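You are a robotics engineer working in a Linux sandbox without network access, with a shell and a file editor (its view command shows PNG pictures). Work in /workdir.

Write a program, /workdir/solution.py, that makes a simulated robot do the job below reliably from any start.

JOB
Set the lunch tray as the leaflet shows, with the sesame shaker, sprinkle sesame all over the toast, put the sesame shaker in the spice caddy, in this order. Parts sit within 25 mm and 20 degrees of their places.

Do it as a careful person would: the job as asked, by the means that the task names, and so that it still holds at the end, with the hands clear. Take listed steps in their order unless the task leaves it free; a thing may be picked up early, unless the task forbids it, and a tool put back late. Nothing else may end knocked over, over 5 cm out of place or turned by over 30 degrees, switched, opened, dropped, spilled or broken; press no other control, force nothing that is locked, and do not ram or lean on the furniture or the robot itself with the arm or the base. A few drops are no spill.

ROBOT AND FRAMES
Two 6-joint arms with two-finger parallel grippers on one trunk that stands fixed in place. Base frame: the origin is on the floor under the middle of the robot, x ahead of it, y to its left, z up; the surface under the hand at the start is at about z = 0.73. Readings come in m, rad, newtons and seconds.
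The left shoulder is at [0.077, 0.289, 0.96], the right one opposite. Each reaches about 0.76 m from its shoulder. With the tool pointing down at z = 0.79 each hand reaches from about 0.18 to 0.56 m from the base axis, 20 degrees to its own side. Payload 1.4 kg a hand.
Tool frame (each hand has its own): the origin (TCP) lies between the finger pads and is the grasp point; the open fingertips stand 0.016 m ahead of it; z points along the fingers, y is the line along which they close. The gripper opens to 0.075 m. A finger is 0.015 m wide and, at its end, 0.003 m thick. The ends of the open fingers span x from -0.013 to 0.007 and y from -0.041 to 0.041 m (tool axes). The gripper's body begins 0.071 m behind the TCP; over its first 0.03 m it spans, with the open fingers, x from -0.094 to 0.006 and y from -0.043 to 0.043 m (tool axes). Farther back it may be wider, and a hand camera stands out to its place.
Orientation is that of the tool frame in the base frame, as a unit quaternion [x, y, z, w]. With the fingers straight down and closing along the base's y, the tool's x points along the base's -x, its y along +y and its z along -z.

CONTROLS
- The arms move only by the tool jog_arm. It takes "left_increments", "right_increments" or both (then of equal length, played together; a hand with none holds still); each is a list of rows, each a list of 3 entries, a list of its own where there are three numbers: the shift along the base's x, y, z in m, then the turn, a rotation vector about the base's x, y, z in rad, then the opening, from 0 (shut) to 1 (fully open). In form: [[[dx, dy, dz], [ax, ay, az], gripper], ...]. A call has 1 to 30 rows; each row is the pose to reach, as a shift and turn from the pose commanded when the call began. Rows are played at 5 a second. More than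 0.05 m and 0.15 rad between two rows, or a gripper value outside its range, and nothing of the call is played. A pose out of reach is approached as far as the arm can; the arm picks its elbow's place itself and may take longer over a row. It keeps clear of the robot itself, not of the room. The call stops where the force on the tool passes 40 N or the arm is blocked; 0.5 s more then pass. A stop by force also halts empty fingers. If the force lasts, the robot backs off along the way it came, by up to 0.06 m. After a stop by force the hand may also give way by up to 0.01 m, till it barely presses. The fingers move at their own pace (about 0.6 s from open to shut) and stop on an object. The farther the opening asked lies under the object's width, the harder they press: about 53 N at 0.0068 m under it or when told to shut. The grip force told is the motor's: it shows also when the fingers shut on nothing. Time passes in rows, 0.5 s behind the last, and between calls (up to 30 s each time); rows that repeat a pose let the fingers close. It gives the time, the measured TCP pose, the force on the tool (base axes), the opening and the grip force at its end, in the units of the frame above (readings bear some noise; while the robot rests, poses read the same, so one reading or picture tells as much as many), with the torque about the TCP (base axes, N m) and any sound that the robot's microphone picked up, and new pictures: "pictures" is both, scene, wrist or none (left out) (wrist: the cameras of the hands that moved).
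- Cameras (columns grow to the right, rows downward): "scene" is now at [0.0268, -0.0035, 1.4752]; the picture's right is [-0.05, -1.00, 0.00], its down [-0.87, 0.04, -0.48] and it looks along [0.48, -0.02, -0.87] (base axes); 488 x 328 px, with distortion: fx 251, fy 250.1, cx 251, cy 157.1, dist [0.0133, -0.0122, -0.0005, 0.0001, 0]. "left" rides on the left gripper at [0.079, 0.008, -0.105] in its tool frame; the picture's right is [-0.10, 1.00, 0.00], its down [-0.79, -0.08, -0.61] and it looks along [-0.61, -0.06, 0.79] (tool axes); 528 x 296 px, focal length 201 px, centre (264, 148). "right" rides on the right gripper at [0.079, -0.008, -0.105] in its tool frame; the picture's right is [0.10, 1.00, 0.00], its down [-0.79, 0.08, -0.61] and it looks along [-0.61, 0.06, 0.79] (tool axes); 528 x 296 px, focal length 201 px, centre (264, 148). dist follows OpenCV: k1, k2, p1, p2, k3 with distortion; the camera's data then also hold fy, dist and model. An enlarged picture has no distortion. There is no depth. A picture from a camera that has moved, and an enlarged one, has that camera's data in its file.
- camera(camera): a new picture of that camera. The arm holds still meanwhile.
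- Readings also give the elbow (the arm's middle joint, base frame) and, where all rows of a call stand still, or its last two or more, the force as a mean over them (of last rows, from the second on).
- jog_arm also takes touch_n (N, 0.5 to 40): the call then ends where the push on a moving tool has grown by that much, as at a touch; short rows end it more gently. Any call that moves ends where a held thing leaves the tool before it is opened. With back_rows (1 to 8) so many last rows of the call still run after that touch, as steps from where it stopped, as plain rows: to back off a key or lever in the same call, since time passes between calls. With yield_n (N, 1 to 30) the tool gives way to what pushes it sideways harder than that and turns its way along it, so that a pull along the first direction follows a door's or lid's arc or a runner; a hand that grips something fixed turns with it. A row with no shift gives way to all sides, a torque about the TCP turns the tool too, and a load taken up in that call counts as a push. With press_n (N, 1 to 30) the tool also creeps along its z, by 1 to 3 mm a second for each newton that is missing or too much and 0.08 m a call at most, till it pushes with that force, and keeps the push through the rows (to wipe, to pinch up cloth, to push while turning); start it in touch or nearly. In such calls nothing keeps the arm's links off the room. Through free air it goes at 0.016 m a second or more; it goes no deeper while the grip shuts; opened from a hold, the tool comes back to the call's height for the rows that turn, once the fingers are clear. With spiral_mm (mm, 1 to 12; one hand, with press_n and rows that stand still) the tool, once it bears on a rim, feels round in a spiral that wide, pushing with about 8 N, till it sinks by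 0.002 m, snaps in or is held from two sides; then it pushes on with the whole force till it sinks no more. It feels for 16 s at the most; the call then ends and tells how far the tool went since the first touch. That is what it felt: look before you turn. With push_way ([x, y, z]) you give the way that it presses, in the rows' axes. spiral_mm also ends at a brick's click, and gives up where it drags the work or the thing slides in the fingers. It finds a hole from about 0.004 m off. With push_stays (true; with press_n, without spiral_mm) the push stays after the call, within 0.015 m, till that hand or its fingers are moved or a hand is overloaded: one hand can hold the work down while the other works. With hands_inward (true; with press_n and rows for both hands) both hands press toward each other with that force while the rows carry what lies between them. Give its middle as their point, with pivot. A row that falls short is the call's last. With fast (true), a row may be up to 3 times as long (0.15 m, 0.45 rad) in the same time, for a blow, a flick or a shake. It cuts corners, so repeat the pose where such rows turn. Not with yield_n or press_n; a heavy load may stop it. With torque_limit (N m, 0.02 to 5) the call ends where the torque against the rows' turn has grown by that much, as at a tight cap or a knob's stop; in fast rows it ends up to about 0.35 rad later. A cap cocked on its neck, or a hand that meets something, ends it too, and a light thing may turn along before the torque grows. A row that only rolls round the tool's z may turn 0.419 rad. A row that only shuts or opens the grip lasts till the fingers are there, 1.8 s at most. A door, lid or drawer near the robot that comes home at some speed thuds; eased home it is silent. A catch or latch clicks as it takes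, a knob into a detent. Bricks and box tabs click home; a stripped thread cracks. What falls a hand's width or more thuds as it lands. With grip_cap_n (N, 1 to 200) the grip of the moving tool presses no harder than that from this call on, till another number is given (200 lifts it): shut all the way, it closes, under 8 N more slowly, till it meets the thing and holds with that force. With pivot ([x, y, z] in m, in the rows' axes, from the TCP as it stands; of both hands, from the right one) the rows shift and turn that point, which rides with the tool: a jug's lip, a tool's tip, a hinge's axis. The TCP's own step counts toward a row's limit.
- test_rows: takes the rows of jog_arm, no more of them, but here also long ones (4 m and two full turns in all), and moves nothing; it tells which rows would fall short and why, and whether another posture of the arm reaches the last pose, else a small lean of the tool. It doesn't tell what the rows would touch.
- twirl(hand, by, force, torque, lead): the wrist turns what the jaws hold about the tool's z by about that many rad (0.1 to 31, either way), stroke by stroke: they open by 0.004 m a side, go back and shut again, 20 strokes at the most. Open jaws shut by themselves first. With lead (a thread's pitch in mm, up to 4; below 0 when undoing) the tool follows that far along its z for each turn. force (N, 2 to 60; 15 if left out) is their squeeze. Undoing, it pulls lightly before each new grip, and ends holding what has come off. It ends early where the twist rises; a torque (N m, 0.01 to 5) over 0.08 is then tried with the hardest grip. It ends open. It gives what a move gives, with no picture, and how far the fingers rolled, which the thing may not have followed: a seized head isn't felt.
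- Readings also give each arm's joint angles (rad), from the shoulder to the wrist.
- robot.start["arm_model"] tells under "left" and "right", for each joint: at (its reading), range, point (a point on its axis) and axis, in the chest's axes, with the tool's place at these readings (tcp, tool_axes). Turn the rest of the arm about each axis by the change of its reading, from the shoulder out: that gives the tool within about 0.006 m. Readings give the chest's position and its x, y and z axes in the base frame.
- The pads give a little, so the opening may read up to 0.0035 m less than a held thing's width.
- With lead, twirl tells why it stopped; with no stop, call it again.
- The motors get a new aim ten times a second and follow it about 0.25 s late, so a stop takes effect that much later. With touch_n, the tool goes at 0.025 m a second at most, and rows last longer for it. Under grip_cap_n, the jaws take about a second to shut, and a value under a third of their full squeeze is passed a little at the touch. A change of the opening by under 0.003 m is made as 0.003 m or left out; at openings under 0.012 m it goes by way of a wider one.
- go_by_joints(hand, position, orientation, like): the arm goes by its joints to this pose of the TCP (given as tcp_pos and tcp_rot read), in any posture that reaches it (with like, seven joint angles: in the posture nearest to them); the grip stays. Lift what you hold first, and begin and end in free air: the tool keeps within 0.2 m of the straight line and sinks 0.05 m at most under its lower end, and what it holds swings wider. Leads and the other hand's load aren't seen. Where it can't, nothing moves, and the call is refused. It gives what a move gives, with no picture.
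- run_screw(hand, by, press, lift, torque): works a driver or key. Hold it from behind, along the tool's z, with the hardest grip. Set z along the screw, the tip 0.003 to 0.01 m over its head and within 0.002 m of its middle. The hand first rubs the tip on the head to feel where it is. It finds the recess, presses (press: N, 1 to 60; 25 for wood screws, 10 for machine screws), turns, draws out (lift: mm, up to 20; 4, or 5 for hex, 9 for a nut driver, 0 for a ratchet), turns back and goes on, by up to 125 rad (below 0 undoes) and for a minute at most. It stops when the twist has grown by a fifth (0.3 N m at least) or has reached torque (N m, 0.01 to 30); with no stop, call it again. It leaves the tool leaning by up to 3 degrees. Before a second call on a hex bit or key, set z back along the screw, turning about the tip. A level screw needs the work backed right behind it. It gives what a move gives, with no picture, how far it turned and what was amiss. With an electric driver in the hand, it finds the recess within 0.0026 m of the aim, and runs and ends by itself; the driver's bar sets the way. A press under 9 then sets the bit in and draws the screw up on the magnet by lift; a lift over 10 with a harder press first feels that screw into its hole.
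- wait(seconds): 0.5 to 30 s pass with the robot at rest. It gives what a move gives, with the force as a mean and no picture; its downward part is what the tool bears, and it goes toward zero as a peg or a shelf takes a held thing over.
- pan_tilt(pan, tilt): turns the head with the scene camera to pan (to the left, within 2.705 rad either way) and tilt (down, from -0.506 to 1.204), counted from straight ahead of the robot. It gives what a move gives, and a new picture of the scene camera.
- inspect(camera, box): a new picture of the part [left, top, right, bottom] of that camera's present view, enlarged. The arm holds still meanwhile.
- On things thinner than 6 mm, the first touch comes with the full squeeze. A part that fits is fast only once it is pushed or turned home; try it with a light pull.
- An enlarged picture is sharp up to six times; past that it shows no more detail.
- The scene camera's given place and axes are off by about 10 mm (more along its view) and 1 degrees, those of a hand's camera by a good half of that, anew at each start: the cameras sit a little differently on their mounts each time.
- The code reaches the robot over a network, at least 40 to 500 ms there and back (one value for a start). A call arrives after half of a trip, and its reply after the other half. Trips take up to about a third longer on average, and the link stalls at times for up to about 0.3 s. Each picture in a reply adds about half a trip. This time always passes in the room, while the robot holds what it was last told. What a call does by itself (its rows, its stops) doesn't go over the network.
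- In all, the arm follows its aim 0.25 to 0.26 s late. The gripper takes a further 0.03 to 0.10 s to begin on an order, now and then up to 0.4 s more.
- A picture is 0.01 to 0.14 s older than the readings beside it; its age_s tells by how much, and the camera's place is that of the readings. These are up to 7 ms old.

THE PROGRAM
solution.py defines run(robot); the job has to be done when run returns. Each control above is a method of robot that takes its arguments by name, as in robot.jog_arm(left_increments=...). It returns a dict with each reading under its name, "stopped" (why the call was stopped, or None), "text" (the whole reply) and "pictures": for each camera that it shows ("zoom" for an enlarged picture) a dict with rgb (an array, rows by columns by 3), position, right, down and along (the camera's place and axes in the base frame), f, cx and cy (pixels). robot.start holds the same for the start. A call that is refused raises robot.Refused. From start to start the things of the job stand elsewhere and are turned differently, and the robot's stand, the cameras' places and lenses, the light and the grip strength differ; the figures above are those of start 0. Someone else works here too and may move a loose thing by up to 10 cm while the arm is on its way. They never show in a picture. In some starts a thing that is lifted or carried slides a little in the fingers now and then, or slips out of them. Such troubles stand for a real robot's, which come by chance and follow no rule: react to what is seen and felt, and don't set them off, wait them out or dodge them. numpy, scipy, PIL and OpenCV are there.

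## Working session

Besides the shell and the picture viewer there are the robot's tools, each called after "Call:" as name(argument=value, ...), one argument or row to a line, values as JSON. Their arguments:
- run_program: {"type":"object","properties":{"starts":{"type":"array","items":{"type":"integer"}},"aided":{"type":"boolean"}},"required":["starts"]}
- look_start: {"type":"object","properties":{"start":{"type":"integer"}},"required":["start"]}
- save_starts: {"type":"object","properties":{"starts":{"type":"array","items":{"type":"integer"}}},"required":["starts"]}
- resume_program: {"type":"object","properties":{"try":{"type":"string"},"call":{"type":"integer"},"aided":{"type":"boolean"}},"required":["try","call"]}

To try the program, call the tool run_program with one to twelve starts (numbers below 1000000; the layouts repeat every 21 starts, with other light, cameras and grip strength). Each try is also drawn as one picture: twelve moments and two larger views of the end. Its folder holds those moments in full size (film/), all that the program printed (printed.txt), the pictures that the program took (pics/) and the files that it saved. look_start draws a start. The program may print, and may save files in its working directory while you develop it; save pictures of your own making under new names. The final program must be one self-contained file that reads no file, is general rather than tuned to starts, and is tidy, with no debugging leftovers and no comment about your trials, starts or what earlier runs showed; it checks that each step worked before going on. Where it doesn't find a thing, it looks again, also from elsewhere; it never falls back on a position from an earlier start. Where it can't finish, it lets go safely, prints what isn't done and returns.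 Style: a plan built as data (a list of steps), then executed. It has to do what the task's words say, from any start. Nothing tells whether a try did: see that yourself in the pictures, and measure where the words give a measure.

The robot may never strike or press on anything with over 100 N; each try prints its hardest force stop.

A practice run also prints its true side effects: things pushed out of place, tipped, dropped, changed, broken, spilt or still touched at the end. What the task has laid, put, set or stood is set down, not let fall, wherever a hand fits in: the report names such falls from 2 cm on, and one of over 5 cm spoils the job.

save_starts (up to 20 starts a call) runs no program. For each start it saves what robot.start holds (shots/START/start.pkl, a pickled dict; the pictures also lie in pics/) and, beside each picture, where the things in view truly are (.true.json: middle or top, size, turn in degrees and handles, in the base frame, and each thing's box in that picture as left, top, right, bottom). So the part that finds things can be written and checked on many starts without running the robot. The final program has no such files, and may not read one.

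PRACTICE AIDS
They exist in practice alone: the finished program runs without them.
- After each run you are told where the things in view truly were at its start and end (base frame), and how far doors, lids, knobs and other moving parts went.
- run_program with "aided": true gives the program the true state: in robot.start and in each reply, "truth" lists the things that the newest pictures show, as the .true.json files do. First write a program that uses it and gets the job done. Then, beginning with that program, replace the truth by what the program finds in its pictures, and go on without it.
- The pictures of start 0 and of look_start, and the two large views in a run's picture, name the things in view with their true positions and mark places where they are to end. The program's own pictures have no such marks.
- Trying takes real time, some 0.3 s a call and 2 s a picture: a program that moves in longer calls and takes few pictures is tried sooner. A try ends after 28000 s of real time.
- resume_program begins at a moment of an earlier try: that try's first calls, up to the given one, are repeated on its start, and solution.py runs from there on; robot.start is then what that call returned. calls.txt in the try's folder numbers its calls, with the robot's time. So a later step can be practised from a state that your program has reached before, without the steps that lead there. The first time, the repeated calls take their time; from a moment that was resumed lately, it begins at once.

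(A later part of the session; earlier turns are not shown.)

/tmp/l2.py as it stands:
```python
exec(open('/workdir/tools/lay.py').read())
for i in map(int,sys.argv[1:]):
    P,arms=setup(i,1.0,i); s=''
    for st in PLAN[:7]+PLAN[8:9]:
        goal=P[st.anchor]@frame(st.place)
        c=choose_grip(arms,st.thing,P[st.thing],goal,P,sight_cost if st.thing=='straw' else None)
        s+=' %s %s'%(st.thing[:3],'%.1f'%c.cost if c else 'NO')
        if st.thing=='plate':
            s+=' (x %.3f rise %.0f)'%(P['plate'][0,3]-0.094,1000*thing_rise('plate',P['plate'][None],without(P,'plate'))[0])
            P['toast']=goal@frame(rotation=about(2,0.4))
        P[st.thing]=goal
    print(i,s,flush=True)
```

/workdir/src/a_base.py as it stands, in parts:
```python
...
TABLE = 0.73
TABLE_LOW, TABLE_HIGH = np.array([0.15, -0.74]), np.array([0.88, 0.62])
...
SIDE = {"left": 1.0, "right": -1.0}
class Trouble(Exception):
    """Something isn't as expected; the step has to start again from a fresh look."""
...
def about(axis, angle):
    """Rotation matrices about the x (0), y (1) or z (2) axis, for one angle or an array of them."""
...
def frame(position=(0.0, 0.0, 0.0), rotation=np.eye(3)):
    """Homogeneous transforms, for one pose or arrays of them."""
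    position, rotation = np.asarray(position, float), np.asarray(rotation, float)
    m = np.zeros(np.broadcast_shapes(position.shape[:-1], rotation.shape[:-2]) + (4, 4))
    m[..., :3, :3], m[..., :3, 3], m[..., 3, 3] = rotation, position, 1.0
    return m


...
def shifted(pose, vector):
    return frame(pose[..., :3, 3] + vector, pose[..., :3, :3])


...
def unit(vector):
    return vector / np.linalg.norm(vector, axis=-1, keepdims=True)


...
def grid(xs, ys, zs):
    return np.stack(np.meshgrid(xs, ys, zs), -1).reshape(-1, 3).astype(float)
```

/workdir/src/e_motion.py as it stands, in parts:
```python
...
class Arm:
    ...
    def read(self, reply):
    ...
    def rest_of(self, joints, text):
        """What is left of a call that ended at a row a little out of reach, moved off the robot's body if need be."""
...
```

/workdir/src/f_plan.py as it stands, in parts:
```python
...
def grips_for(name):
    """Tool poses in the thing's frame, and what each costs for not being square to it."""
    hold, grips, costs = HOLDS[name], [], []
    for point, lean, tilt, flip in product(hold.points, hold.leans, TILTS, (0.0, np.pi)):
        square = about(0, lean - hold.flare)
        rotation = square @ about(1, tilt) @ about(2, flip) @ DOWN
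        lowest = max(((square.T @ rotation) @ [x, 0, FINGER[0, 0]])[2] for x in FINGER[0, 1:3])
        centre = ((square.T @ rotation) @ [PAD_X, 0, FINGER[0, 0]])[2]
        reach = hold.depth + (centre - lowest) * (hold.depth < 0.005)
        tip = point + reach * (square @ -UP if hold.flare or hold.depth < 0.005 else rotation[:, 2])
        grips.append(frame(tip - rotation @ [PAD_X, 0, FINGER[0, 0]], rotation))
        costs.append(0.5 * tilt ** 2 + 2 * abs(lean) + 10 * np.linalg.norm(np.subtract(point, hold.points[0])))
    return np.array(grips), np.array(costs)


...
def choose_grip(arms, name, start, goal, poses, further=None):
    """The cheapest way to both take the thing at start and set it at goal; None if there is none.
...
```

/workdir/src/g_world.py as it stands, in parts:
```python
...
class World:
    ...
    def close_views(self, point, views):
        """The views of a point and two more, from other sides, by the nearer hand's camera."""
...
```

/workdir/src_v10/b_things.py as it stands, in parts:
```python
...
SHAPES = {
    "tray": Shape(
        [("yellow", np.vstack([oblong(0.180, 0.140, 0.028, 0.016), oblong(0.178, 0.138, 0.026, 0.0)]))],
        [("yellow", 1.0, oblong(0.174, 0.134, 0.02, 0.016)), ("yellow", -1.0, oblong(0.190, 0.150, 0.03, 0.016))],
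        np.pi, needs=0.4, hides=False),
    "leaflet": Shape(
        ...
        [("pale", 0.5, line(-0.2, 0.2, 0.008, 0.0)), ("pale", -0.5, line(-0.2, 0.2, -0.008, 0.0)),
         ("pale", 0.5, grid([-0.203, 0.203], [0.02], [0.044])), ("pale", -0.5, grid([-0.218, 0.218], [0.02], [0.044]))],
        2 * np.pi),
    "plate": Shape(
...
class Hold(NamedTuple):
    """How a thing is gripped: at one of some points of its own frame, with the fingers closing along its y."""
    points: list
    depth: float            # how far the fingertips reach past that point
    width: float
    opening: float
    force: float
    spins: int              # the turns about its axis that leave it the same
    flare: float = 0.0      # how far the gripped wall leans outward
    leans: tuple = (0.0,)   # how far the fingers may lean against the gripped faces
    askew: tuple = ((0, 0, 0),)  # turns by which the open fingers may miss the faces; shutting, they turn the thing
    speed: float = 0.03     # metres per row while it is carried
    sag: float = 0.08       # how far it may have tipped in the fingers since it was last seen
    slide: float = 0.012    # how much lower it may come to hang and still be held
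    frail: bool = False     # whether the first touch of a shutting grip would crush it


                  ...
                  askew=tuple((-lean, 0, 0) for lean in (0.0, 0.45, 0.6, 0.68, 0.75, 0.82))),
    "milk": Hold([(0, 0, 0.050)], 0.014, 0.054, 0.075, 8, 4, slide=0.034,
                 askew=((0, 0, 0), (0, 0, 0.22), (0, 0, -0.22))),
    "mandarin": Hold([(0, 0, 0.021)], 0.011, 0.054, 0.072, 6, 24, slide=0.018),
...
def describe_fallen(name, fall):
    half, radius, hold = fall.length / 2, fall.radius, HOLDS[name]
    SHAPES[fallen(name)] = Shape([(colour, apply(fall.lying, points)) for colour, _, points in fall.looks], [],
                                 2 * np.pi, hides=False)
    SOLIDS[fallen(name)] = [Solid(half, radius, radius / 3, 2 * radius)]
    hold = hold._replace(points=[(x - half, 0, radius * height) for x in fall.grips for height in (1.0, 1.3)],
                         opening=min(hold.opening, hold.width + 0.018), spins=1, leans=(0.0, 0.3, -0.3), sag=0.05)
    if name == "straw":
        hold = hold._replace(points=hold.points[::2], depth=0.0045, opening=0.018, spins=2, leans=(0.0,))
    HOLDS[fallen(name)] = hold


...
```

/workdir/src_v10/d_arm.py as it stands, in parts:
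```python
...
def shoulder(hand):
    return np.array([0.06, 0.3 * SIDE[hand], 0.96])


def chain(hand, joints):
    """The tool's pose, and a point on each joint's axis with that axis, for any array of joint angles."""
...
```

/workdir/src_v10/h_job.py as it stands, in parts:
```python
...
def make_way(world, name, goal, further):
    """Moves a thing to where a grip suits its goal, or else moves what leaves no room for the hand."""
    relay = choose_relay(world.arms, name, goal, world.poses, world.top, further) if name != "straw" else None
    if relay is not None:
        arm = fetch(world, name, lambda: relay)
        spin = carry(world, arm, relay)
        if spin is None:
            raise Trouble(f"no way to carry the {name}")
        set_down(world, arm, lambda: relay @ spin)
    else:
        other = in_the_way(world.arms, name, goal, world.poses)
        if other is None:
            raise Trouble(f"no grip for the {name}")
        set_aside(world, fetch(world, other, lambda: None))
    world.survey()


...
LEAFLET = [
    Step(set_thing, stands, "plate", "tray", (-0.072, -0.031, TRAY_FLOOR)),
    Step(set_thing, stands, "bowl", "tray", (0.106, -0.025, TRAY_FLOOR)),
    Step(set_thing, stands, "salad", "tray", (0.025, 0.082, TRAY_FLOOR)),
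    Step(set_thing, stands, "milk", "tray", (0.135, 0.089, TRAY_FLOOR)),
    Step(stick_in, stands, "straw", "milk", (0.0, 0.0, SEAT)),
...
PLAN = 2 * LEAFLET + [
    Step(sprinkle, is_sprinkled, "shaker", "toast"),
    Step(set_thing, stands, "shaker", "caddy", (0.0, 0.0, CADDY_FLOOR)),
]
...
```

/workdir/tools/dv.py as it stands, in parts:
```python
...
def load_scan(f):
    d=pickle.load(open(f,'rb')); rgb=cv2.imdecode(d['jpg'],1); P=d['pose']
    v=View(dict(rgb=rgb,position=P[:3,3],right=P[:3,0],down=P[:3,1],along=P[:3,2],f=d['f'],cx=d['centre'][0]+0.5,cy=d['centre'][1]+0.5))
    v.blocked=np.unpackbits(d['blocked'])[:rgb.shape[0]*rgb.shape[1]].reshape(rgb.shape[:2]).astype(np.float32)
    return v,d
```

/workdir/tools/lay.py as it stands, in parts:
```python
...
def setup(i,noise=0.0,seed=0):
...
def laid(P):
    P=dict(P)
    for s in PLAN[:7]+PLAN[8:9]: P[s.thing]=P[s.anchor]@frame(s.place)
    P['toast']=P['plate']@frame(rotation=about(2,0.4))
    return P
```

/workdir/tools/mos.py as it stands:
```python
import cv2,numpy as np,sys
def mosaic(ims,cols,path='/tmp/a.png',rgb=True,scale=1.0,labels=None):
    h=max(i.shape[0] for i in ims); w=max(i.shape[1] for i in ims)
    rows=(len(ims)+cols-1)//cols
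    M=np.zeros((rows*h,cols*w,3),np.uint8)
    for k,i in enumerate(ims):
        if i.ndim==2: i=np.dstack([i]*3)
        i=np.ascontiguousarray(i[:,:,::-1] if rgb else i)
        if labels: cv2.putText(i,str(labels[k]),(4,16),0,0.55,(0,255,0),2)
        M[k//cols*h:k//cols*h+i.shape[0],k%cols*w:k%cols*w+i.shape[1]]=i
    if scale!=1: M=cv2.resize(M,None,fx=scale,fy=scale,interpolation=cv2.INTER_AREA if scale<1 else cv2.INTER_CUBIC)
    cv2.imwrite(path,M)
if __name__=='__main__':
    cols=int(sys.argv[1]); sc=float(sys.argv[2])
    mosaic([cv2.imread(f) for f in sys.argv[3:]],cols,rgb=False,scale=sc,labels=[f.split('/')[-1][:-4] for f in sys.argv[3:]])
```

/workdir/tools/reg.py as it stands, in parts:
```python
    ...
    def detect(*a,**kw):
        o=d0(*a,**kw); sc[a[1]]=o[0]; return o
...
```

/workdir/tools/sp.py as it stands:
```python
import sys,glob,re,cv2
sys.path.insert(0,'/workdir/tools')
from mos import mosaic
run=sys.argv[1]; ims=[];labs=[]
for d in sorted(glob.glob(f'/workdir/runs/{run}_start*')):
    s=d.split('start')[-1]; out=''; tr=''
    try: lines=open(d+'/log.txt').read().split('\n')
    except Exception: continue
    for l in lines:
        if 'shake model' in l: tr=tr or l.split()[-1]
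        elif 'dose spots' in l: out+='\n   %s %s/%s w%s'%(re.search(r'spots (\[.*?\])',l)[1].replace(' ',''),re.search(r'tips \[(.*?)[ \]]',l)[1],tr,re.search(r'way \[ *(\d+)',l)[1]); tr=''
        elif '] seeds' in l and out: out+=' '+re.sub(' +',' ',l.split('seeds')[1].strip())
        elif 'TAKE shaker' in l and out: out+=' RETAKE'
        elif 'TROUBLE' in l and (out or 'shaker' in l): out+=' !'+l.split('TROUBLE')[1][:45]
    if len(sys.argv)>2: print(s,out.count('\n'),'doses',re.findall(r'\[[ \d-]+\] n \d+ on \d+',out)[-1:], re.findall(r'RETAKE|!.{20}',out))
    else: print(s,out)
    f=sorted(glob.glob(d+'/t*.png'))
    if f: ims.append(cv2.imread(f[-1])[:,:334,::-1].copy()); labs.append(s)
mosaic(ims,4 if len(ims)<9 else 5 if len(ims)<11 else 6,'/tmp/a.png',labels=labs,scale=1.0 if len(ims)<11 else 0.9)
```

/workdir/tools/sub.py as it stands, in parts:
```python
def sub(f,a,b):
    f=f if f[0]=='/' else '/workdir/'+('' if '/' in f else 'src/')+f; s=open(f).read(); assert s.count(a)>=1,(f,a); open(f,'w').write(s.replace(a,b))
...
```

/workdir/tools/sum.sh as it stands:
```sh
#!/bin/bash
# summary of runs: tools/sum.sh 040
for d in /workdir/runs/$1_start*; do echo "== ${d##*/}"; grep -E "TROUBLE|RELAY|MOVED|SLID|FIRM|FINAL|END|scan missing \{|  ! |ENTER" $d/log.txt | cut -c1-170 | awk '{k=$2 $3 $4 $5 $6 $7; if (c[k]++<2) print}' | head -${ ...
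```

```bash
cd /workdir; cat > /tmp/e3.py <<'E'
exec(open('/workdir/tools/sub.py').read())
sub('b_things.py','''    frail: bool = False ''','''    stray: float = 10.0     # what it costs per metre to grip away from the first point
    frail: bool = False ''')
sub('b_things.py','''    "milk": Hold([(0, 0, 0.050)], 0.014, 0.054, 0.075, 8, 4, slide=0.034,
                 askew=((0, 0, 0), (0, 0, 0.22), (0, 0, -0.22))),''','''    "milk": Hold([(0, 0, 0.050), (0.008, 0, 0.058), (-0.008, 0, 0.058)], 0.014, 0.054, 0.075, 8, 4, slide=0.034,
                 askew=((0, 0, 0), (0, 0, 0.22), (0, 0, -0.22)), stray=200.0),''')
sub('b_things.py','''spins=1, leans=(0.0, 0.3, -0.3), sag=0.05)''','''spins=1, leans=(0.0, 0.3, -0.3), sag=0.05,
                         stray=10.0)''')
sub('f_plan.py','''2 * abs(lean) + 10 * np.linalg''','''2 * abs(lean) + hold.stray * np.linalg''')
sub('h_job.py','''        if other is None:
            raise Trouble(f"no grip for the {name}")
''','''        if other is None:
            world.close_views(world.poses[name][:3, 3], [world.lens])  # the arm learns better how far it reaches there
            raise Trouble(f"no grip for the {name}")
''')
E
python3 /tmp/e3.py; cat > tools/margin.py <<'E'
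exec(open('/workdir/tools/lay.py').read())
for i in map(int,sys.argv[1:]):
    P,arms=setup(i,0.0,i); s=''
    for st in PLAN[:7]+PLAN[8:9]+PLAN[-1:]:
        goal=P[st.anchor]@frame(st.place); n=st.thing; got=None
        for d in (0.03,0.02,0.01,0.005,0.0):
            p=P[n][:3,3]; out=unit((p-min((shoulder(h) for h in SIDE),key=lambda x:np.linalg.norm(x-p)))*[1,1,0])
            Q={k:(shifted(v,d*out) if k!='robot' else v) for k,v in P.items()}
            if choose_grip(arms,n,Q[n],shifted(goal,d*out) if n in('straw','shaker') else None,Q,sight_cost if n=='straw' else None): got=d; break
        if got!=0.03: s+=' %s %s'%(n,got)
        if n=='plate': P['toast']=goal@frame(rotation=about(2,0.4))
        P[n]=goal
    print(i,s,flush=True)
E
(python3 tools/margin.py 0 1 2 3 4 5 6 7 8 9 > /tmp/r0.txt & python3 tools/margin.py 10 11 12 13 14 15 16 17 18 19 > /tmp/r1.txt; wait); cat /tmp/r0.txt /tmp/r1.txt
```

```text
0 
1 
2 
3 
4 
5 
6 
7 
8 
9 
10 
11 
12 
13 
14 
15 
16 
17 
18 
19 
```

```bash
cd /workdir; sed -i 's/for d in (0.03,0.02,0.01,0.005,0.0)/for d in (0.06,0.05,0.04,0.03,0.02,0.01,0.0)/; s/got!=0.03/got!=0.06/' tools/margin.py; (python3 tools/margin.py 0 1 2 3 4 5 6 7 8 9 > /tmp/r0.txt & python3 tools/margin.py 10 11 12 13 14 15 16 17 18 19 > /tmp/r1.txt; wait); cat /tmp/r0.txt /tmp/r1.txt | tr '\n' ';'; grep -h -E 'TAKE salad|RELAY' runs/060_start153/log.txt; python3 tools/sp.py 060 short; tools/sum.sh 060 | grep FINAL
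```

```text
0 ;1 ;2 ;3 ;4 ;5 ;6  salad 0.03;7 ;8  jelly 0.05;9 ;10 ;11  milk 0.03;12 ;13 ;14 ;15 ;16 ;17 ;18  milk 0.05;19 ;[109] TAKE salad right tilt 21 at [-34.7 -25.   38.3] cock [0.3, -0.52, 0.0] cost 15.5 cpu 10
[249] RELAY [ 320. -180.  730.]
[320] RELAY [ 320. -180.  730.]
147 2 doses ['[39 21 27 24 24 22 25 24 19] n 458 on 322'] []
148 2 doses ['[23 20 15 17 22 27 21 21 20] n 465 on 289'] []
149 4 doses ['[20 17 28 11 17 16 16 25 25] n 418 on 247'] ['RETAKE', '! no way to carry the', '! no way to carry the', '! the fallen shaker i', "! the fingers didn't ", '! the fallen shaker i', "! the fingers didn't ", '! the fallen shaker i', "! the fingers didn't ", "! the fingers didn't ", '! the fallen shaker i', "! the fingers didn't ", '! the fallen shaker i', "! the fingers didn't ", '! the fallen shaker i', '! the fallen shaker i']
150 3 doses ['[24 37 22 18 23 25 25 33 30] n 438 on 308'] []
151 3 doses ['[18 11 18 18 19 17 30 24 33] n 433 on 253'] []
152 0 doses [] ["! the shaker isn't fo", '! the right arm was s', "! the shaker isn't fo", '! the right arm was s', "! the shaker isn't fo", '! the right arm was s', "! the shaker isn't fo", '! the right arm was s', "! the shaker isn't fo", '! the right arm was s', "! the shaker isn't fo", '! the right arm was s', "! the shaker isn't fo", '! the right arm was s', "! the shaker isn't fo", '! the right arm was s', "! the shaker isn't fo", '! the right arm was s', "! the shaker isn't fo", '! the right arm was s', "! the shaker isn't fo", '! the right arm was s', "! the shaker isn't fo", '! the right arm was s', "! the shaker isn't fo", '! the right arm was s', '! the right arm was s']
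153 2 doses ['[19 24 16 28 17 25 25 19 31] n 434 on 283'] []
154 2 doses ['[18 21 28 34 28 52 25 42 47] n 624 on 423'] []
155 2 doses ['[13 17 28 14 21 25 14 18 28] n 369 on 244'] []
156 4 doses ['[20 17 12 10 20 14 15 16 24] n 447 on 206'] []
157 2 doses ['[20 22 10 15 23 18 13 11 29] n 347 on 238'] []
158 3 doses ['[31 35 21 39 24 28 38 28 27] n 545 on 384'] []
[443] FINAL pla[ 0 -1] bow[1 0] sal[-4  0] mil[-3 -1] man[ 2 -3] jel[ 7 -1] spo[1 1]
[418] FINAL pla[0 1] bow[1 3] sal[-2  2] mil[0 2] man[4 2] jel[0 1] spo[0 2]
[509] FINAL pla[1 0] bow[ 3 -1] sal[-1 -2] mil[-4  2] man[5 1] jel[ 2 -1] spo[4 1]
[441] FINAL pla[ 0 -2] bow[-2 -1] sal[-2  1] mil[-1  0] man[3 1] jel[ 3 -1] spo[4 4]
[520] FINAL pla[0 0] bow[0 2] sal[-2  4] mil[ 0 -1] man[ 2 -3] jel[-2  0] spo[1 5]
[466] FINAL pla[ 5 -1] bow[-2 -1] sal[-1 -2] mil[ 1 -5] man[2 4] jel[0 0] spo[0 1]
[429] FINAL pla[1 1] bow[-1  1] sal[3 2] mil[ 0 -3] man[1 2] jel[-3  1] spo[3 1]
[477] FINAL pla[0 2] bow[2 0] sal[-1  0] mil[-2 -2] man[2 4] jel[1 1] spo[3 2]
[511] FINAL pla[2 0] bow[-2  1] sal[-3  1] mil[-3  0] man[-4 -5] jel[-3  2] spo[1 1]
[606] FINAL pla[-3  1] bow[-1 -2] sal[-2 -1] mil[-471  265] man[ 4 -5] jel[ 3 -2] spo[4 1]
```

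View /tmp/a.png

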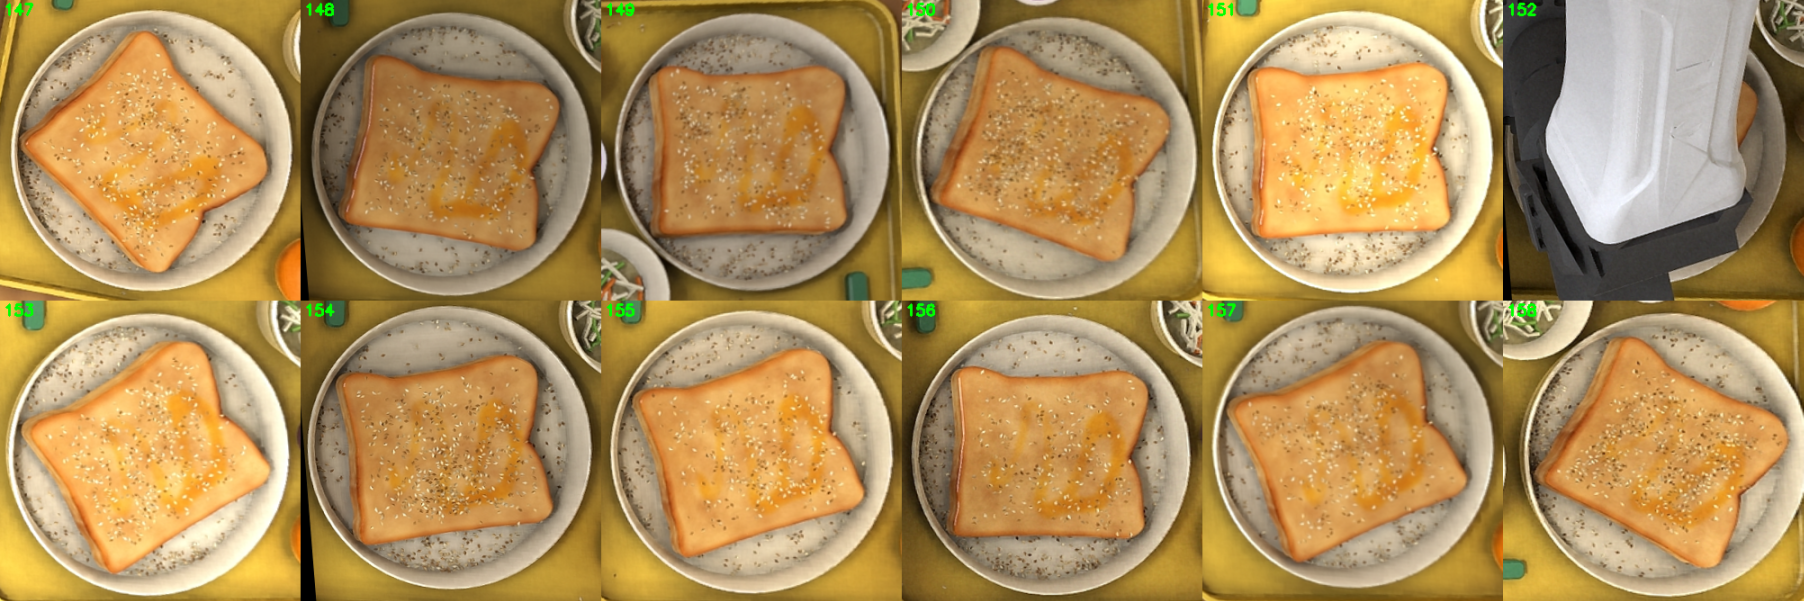

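```bash
cd /workdir; cat > /tmp/lf.py <<'E'
exec(open('/workdir/tools/dv.py').read())
seen=set(); base=list(SHAPES['leaflet'].probes); rows=[]
variants=[base, base+[("pale",-0.6,grid([-0.235,0.235],np.linspace(0.01,0.07,7),[0.0]))]]
for run in sorted(glob.glob('runs/0[456]?_start*'))[::-1]:
    fs=sorted(glob.glob(run+'/s[0-9]*.pkl'),key=lambda f:int(f.split('/s')[-1][:-4])); k=int(run.split('start')[1])
    if not fs or int(fs[0].split('/s')[-1][:-4])>12 or k in seen: continue
    seen.add(k); v,d=load_scan(fs[0]); yaws=np.arange(-2.2,-0.9,0.025); r=[k]
    for p in variants:
        SHAPES['leaflet'].probes=p
        r+=[detect(v,'leaflet',np.array([0.55,-0.2]),np.array([0.73,0.25]),TABLE,yaws)[0], max(detect(v,'leaflet',np.array(a),np.array(b),TABLE,yaws)[0] for a,b in (([0.76,-0.74],TABLE_HIGH),(TABLE_LOW,[0.5,0.62]),([0.5,-0.74],[0.8,-0.35]),([0.5,0.4],[0.8,0.62])))]
    rows.append(r)
R=np.array(rows); print(np.percentile(R[:,1:],[0,10,50,90,100],axis=0).round(2)); print(R[np.argsort(R[:,3]-R[:,4])[:4]].round(2))
E
python3 /tmp/lf.py
```

```text
[[0.96 0.61 0.94 0.53]
 [0.98 0.63 0.97 0.55]
 [1.   0.75 0.99 0.58]
 [1.   0.87 1.   0.75]
 [1.   0.92 1.   0.79]]
[[152.     0.99   0.79   0.99   0.79]
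 [ 17.     1.     0.87   0.98   0.76]
 [ 59.     1.     0.91   0.99   0.77]
 [ 18.     1.     0.87   0.94   0.72]]
```

```bash
cd /workdir; cat > /tmp/e4.py <<'E'
exec(open('/workdir/tools/sub.py').read())
sub('b_things.py','''("pale", -0.5, grid([-0.218, 0.218], [0.02], [0.044]))],
''','''("pale", -0.5, grid([-0.218, 0.218], [0.02], [0.044])),
         ("pale", -0.6, grid([-0.235, 0.235], np.linspace(0.01, 0.07, 7), [0.0]))],
''')
E
python3 /tmp/e4.py; cat > /tmp/t5.py <<'E'
exec(open('/workdir/tools/lay.py').read())
P,arms=setup(5,0.0,0); a=arms[1]
t="right hand out of reach, approached as far as the arm can: row 3 (row 3: the arm would meet the robot's body; short by 0.006 m and 0.0 rad)\nright_tcp"
q=np.array([a.q]*6); r=a.rest_of(q,t); print(r.shape,(chain('right',r)[0][0]-chain('right',a.q)[0])[:3,3])
print(a.rest_of(q[:1],"left hand out of reach, approached as far as the arm can: row 1 (row 1: the arm can't take that pose from this posture; short by 0.0 m and 0.052 rad)").shape)
print(a.rest_of(q,"left hand out of reach, approached as far as the arm can: row 2 (row 2: joint 4 at its end (1 is at the shoulder); short by 0.004 m and 0.0 rad)").shape)
# spoon in layout 5 after the slide
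for seed in range(8):
    P,arms=setup(5,1.0,seed); Q=laid(P); Q['spoon']=P['spoon']
    for k in ('tray','plate','toast','bowl','salad','milk','straw','mandarin','jelly'): Q[k]=shifted(Q[k],[0.038,0,0])
    c=choose_grip(arms,'spoon',Q['spoon'],Q['tray']@frame(LEAFLET[-1].place),Q); print(seed,c and (round(c.cost,1),c.arm.hand,c.grip[:3,2].round(2),c.grip[:3,3].round(3)))
E
python3 /tmp/t5.py; (python3 /tmp/l2.py 0 1 2 3 4 5 6 7 8 9 > /tmp/r0.txt & python3 /tmp/l2.py 10 11 12 13 14 15 16 17 18 19 > /tmp/r1.txt; wait); cat /tmp/r0.txt /tmp/r1.txt; tools/build.sh dev/log.py
```

```text
(3, 6) [0.009 0.    0.004]
(0, 6)
(4, 6)
0 (np.float64(2.7), 'right', array([-0.41,  0.  , -0.91]), array([-0.053, -0.   ,  0.017]))
1 (np.float64(2.7), 'right', array([-0.41,  0.  , -0.91]), array([-0.053, -0.   ,  0.017]))
2 (np.float64(2.7), 'right', array([-0.41,  0.  , -0.91]), array([-0.053, -0.   ,  0.017]))
3 (np.float64(2.7), 'right', array([-0.41,  0.  , -0.91]), array([-0.053, -0.   ,  0.017]))
4 (np.float64(3.9), 'right', array([-0.41, -0.11, -0.91]), array([-0.053,  0.002,  0.017]))
5 (np.float64(3.8), 'right', array([-0.41,  0.  , -0.91]), array([-0.053, -0.   ,  0.017]))
6 (np.float64(2.7), 'right', array([-0.41,  0.  , -0.91]), array([-0.053, -0.   ,  0.017]))
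7 (np.float64(2.7), 'right', array([-0.41,  0.  , -0.91]), array([-0.053, -0.   ,  0.017]))
0  pla 0.6 (x 0.272 rise 12) bow 0.2 sal 0.5 mil 0.5 str 1.1 man 1.5 jel 1.2 spo 1.6
1  pla 0.5 (x 0.201 rise 12) bow 0.2 sal 0.3 mil 0.5 str 1.4 man 1.8 jel 1.2 spo 1.6
2  pla 0.5 (x 0.227 rise 12) bow 0.2 sal 0.3 mil 0.4 str 1.1 man 1.0 jel 0.9 spo 1.6
3  pla 0.6 (x 0.258 rise 12) bow 0.3 sal 0.3 mil 0.8 str 1.1 man 0.7 jel 0.5 spo NO
4  pla 0.5 (x 0.261 rise 12) bow 0.2 sal 0.3 mil 0.4 str 0.7 man 1.0 jel 1.3 spo 1.6
5  pla 0.5 (x 0.163 rise 12) bow 0.4 sal 0.3 mil 0.3 str 1.2 man 2.1 jel 1.4 spo NO
6  pla 0.5 (x 0.309 rise 12) bow 0.2 sal 18.4 mil 0.6 str 1.4 man NO jel NO spo 2.6
7  pla 0.5 (x 0.200 rise 12) bow 0.2 sal 0.3 mil 0.5 str 0.7 man 1.1 jel 0.8 spo 1.6
8  pla 0.5 (x 0.280 rise 12) bow 0.2 sal 0.5 mil 0.4 str 2.2 man 1.0 jel 1.7 spo 1.6
9  pla 0.5 (x 0.207 rise 12) bow 0.2 sal 0.3 mil 0.6 str 1.1 man 1.0 jel 0.8 spo 3.0
10  pla 0.5 (x 0.326 rise 12) bow 0.2 sal 0.3 mil 0.4 str 1.4 man NO jel 1.7 spo 1.9
11  pla 0.6 (x 0.251 rise 12) bow 0.2 sal 0.2 mil 3.2 str 1.1 man 0.8 jel 0.5 spo NO
12  pla 0.6 (x 0.254 rise 12) bow 0.2 sal 0.3 mil 1.0 str 1.4 man NO jel 1.9 spo 1.6
13  pla 0.6 (x 0.198 rise 12) bow 0.2 sal 0.5 mil 0.5 str 0.8 man 1.5 jel 1.6 spo 1.8
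14  pla 0.5 (x 0.265 rise 12) bow 0.2 sal 0.3 mil 0.8 str 0.7 man 0.8 jel 1.1 spo 3.4
15  pla 0.5 (x 0.274 rise 12) bow 0.2 sal 0.5 mil 2.0 str 0.7 man 1.0 jel 0.7 spo 2.3
16  pla 0.6 (x 0.271 rise 12) bow 0.2 sal 0.5 mil 0.7 str 1.1 man 2.1 jel 1.2 spo 2.4
17  pla 0.6 (x 0.326 rise 12) bow 0.2 sal 0.4 mil 0.4 str 1.4 man 2.2 jel 1.1 spo 2.4
18  pla 0.5 (x 0.205 rise 12) bow 0.3 sal 0.5 mil 5.7 str 1.2 man NO jel NO spo 1.6
19  pla 0.6 (x 0.205 rise 12) bow 0.2 sal 0.4 mil 0.5 str 0.7 man 1.4 jel 0.7 spo 1.8
2368 solution.py
```

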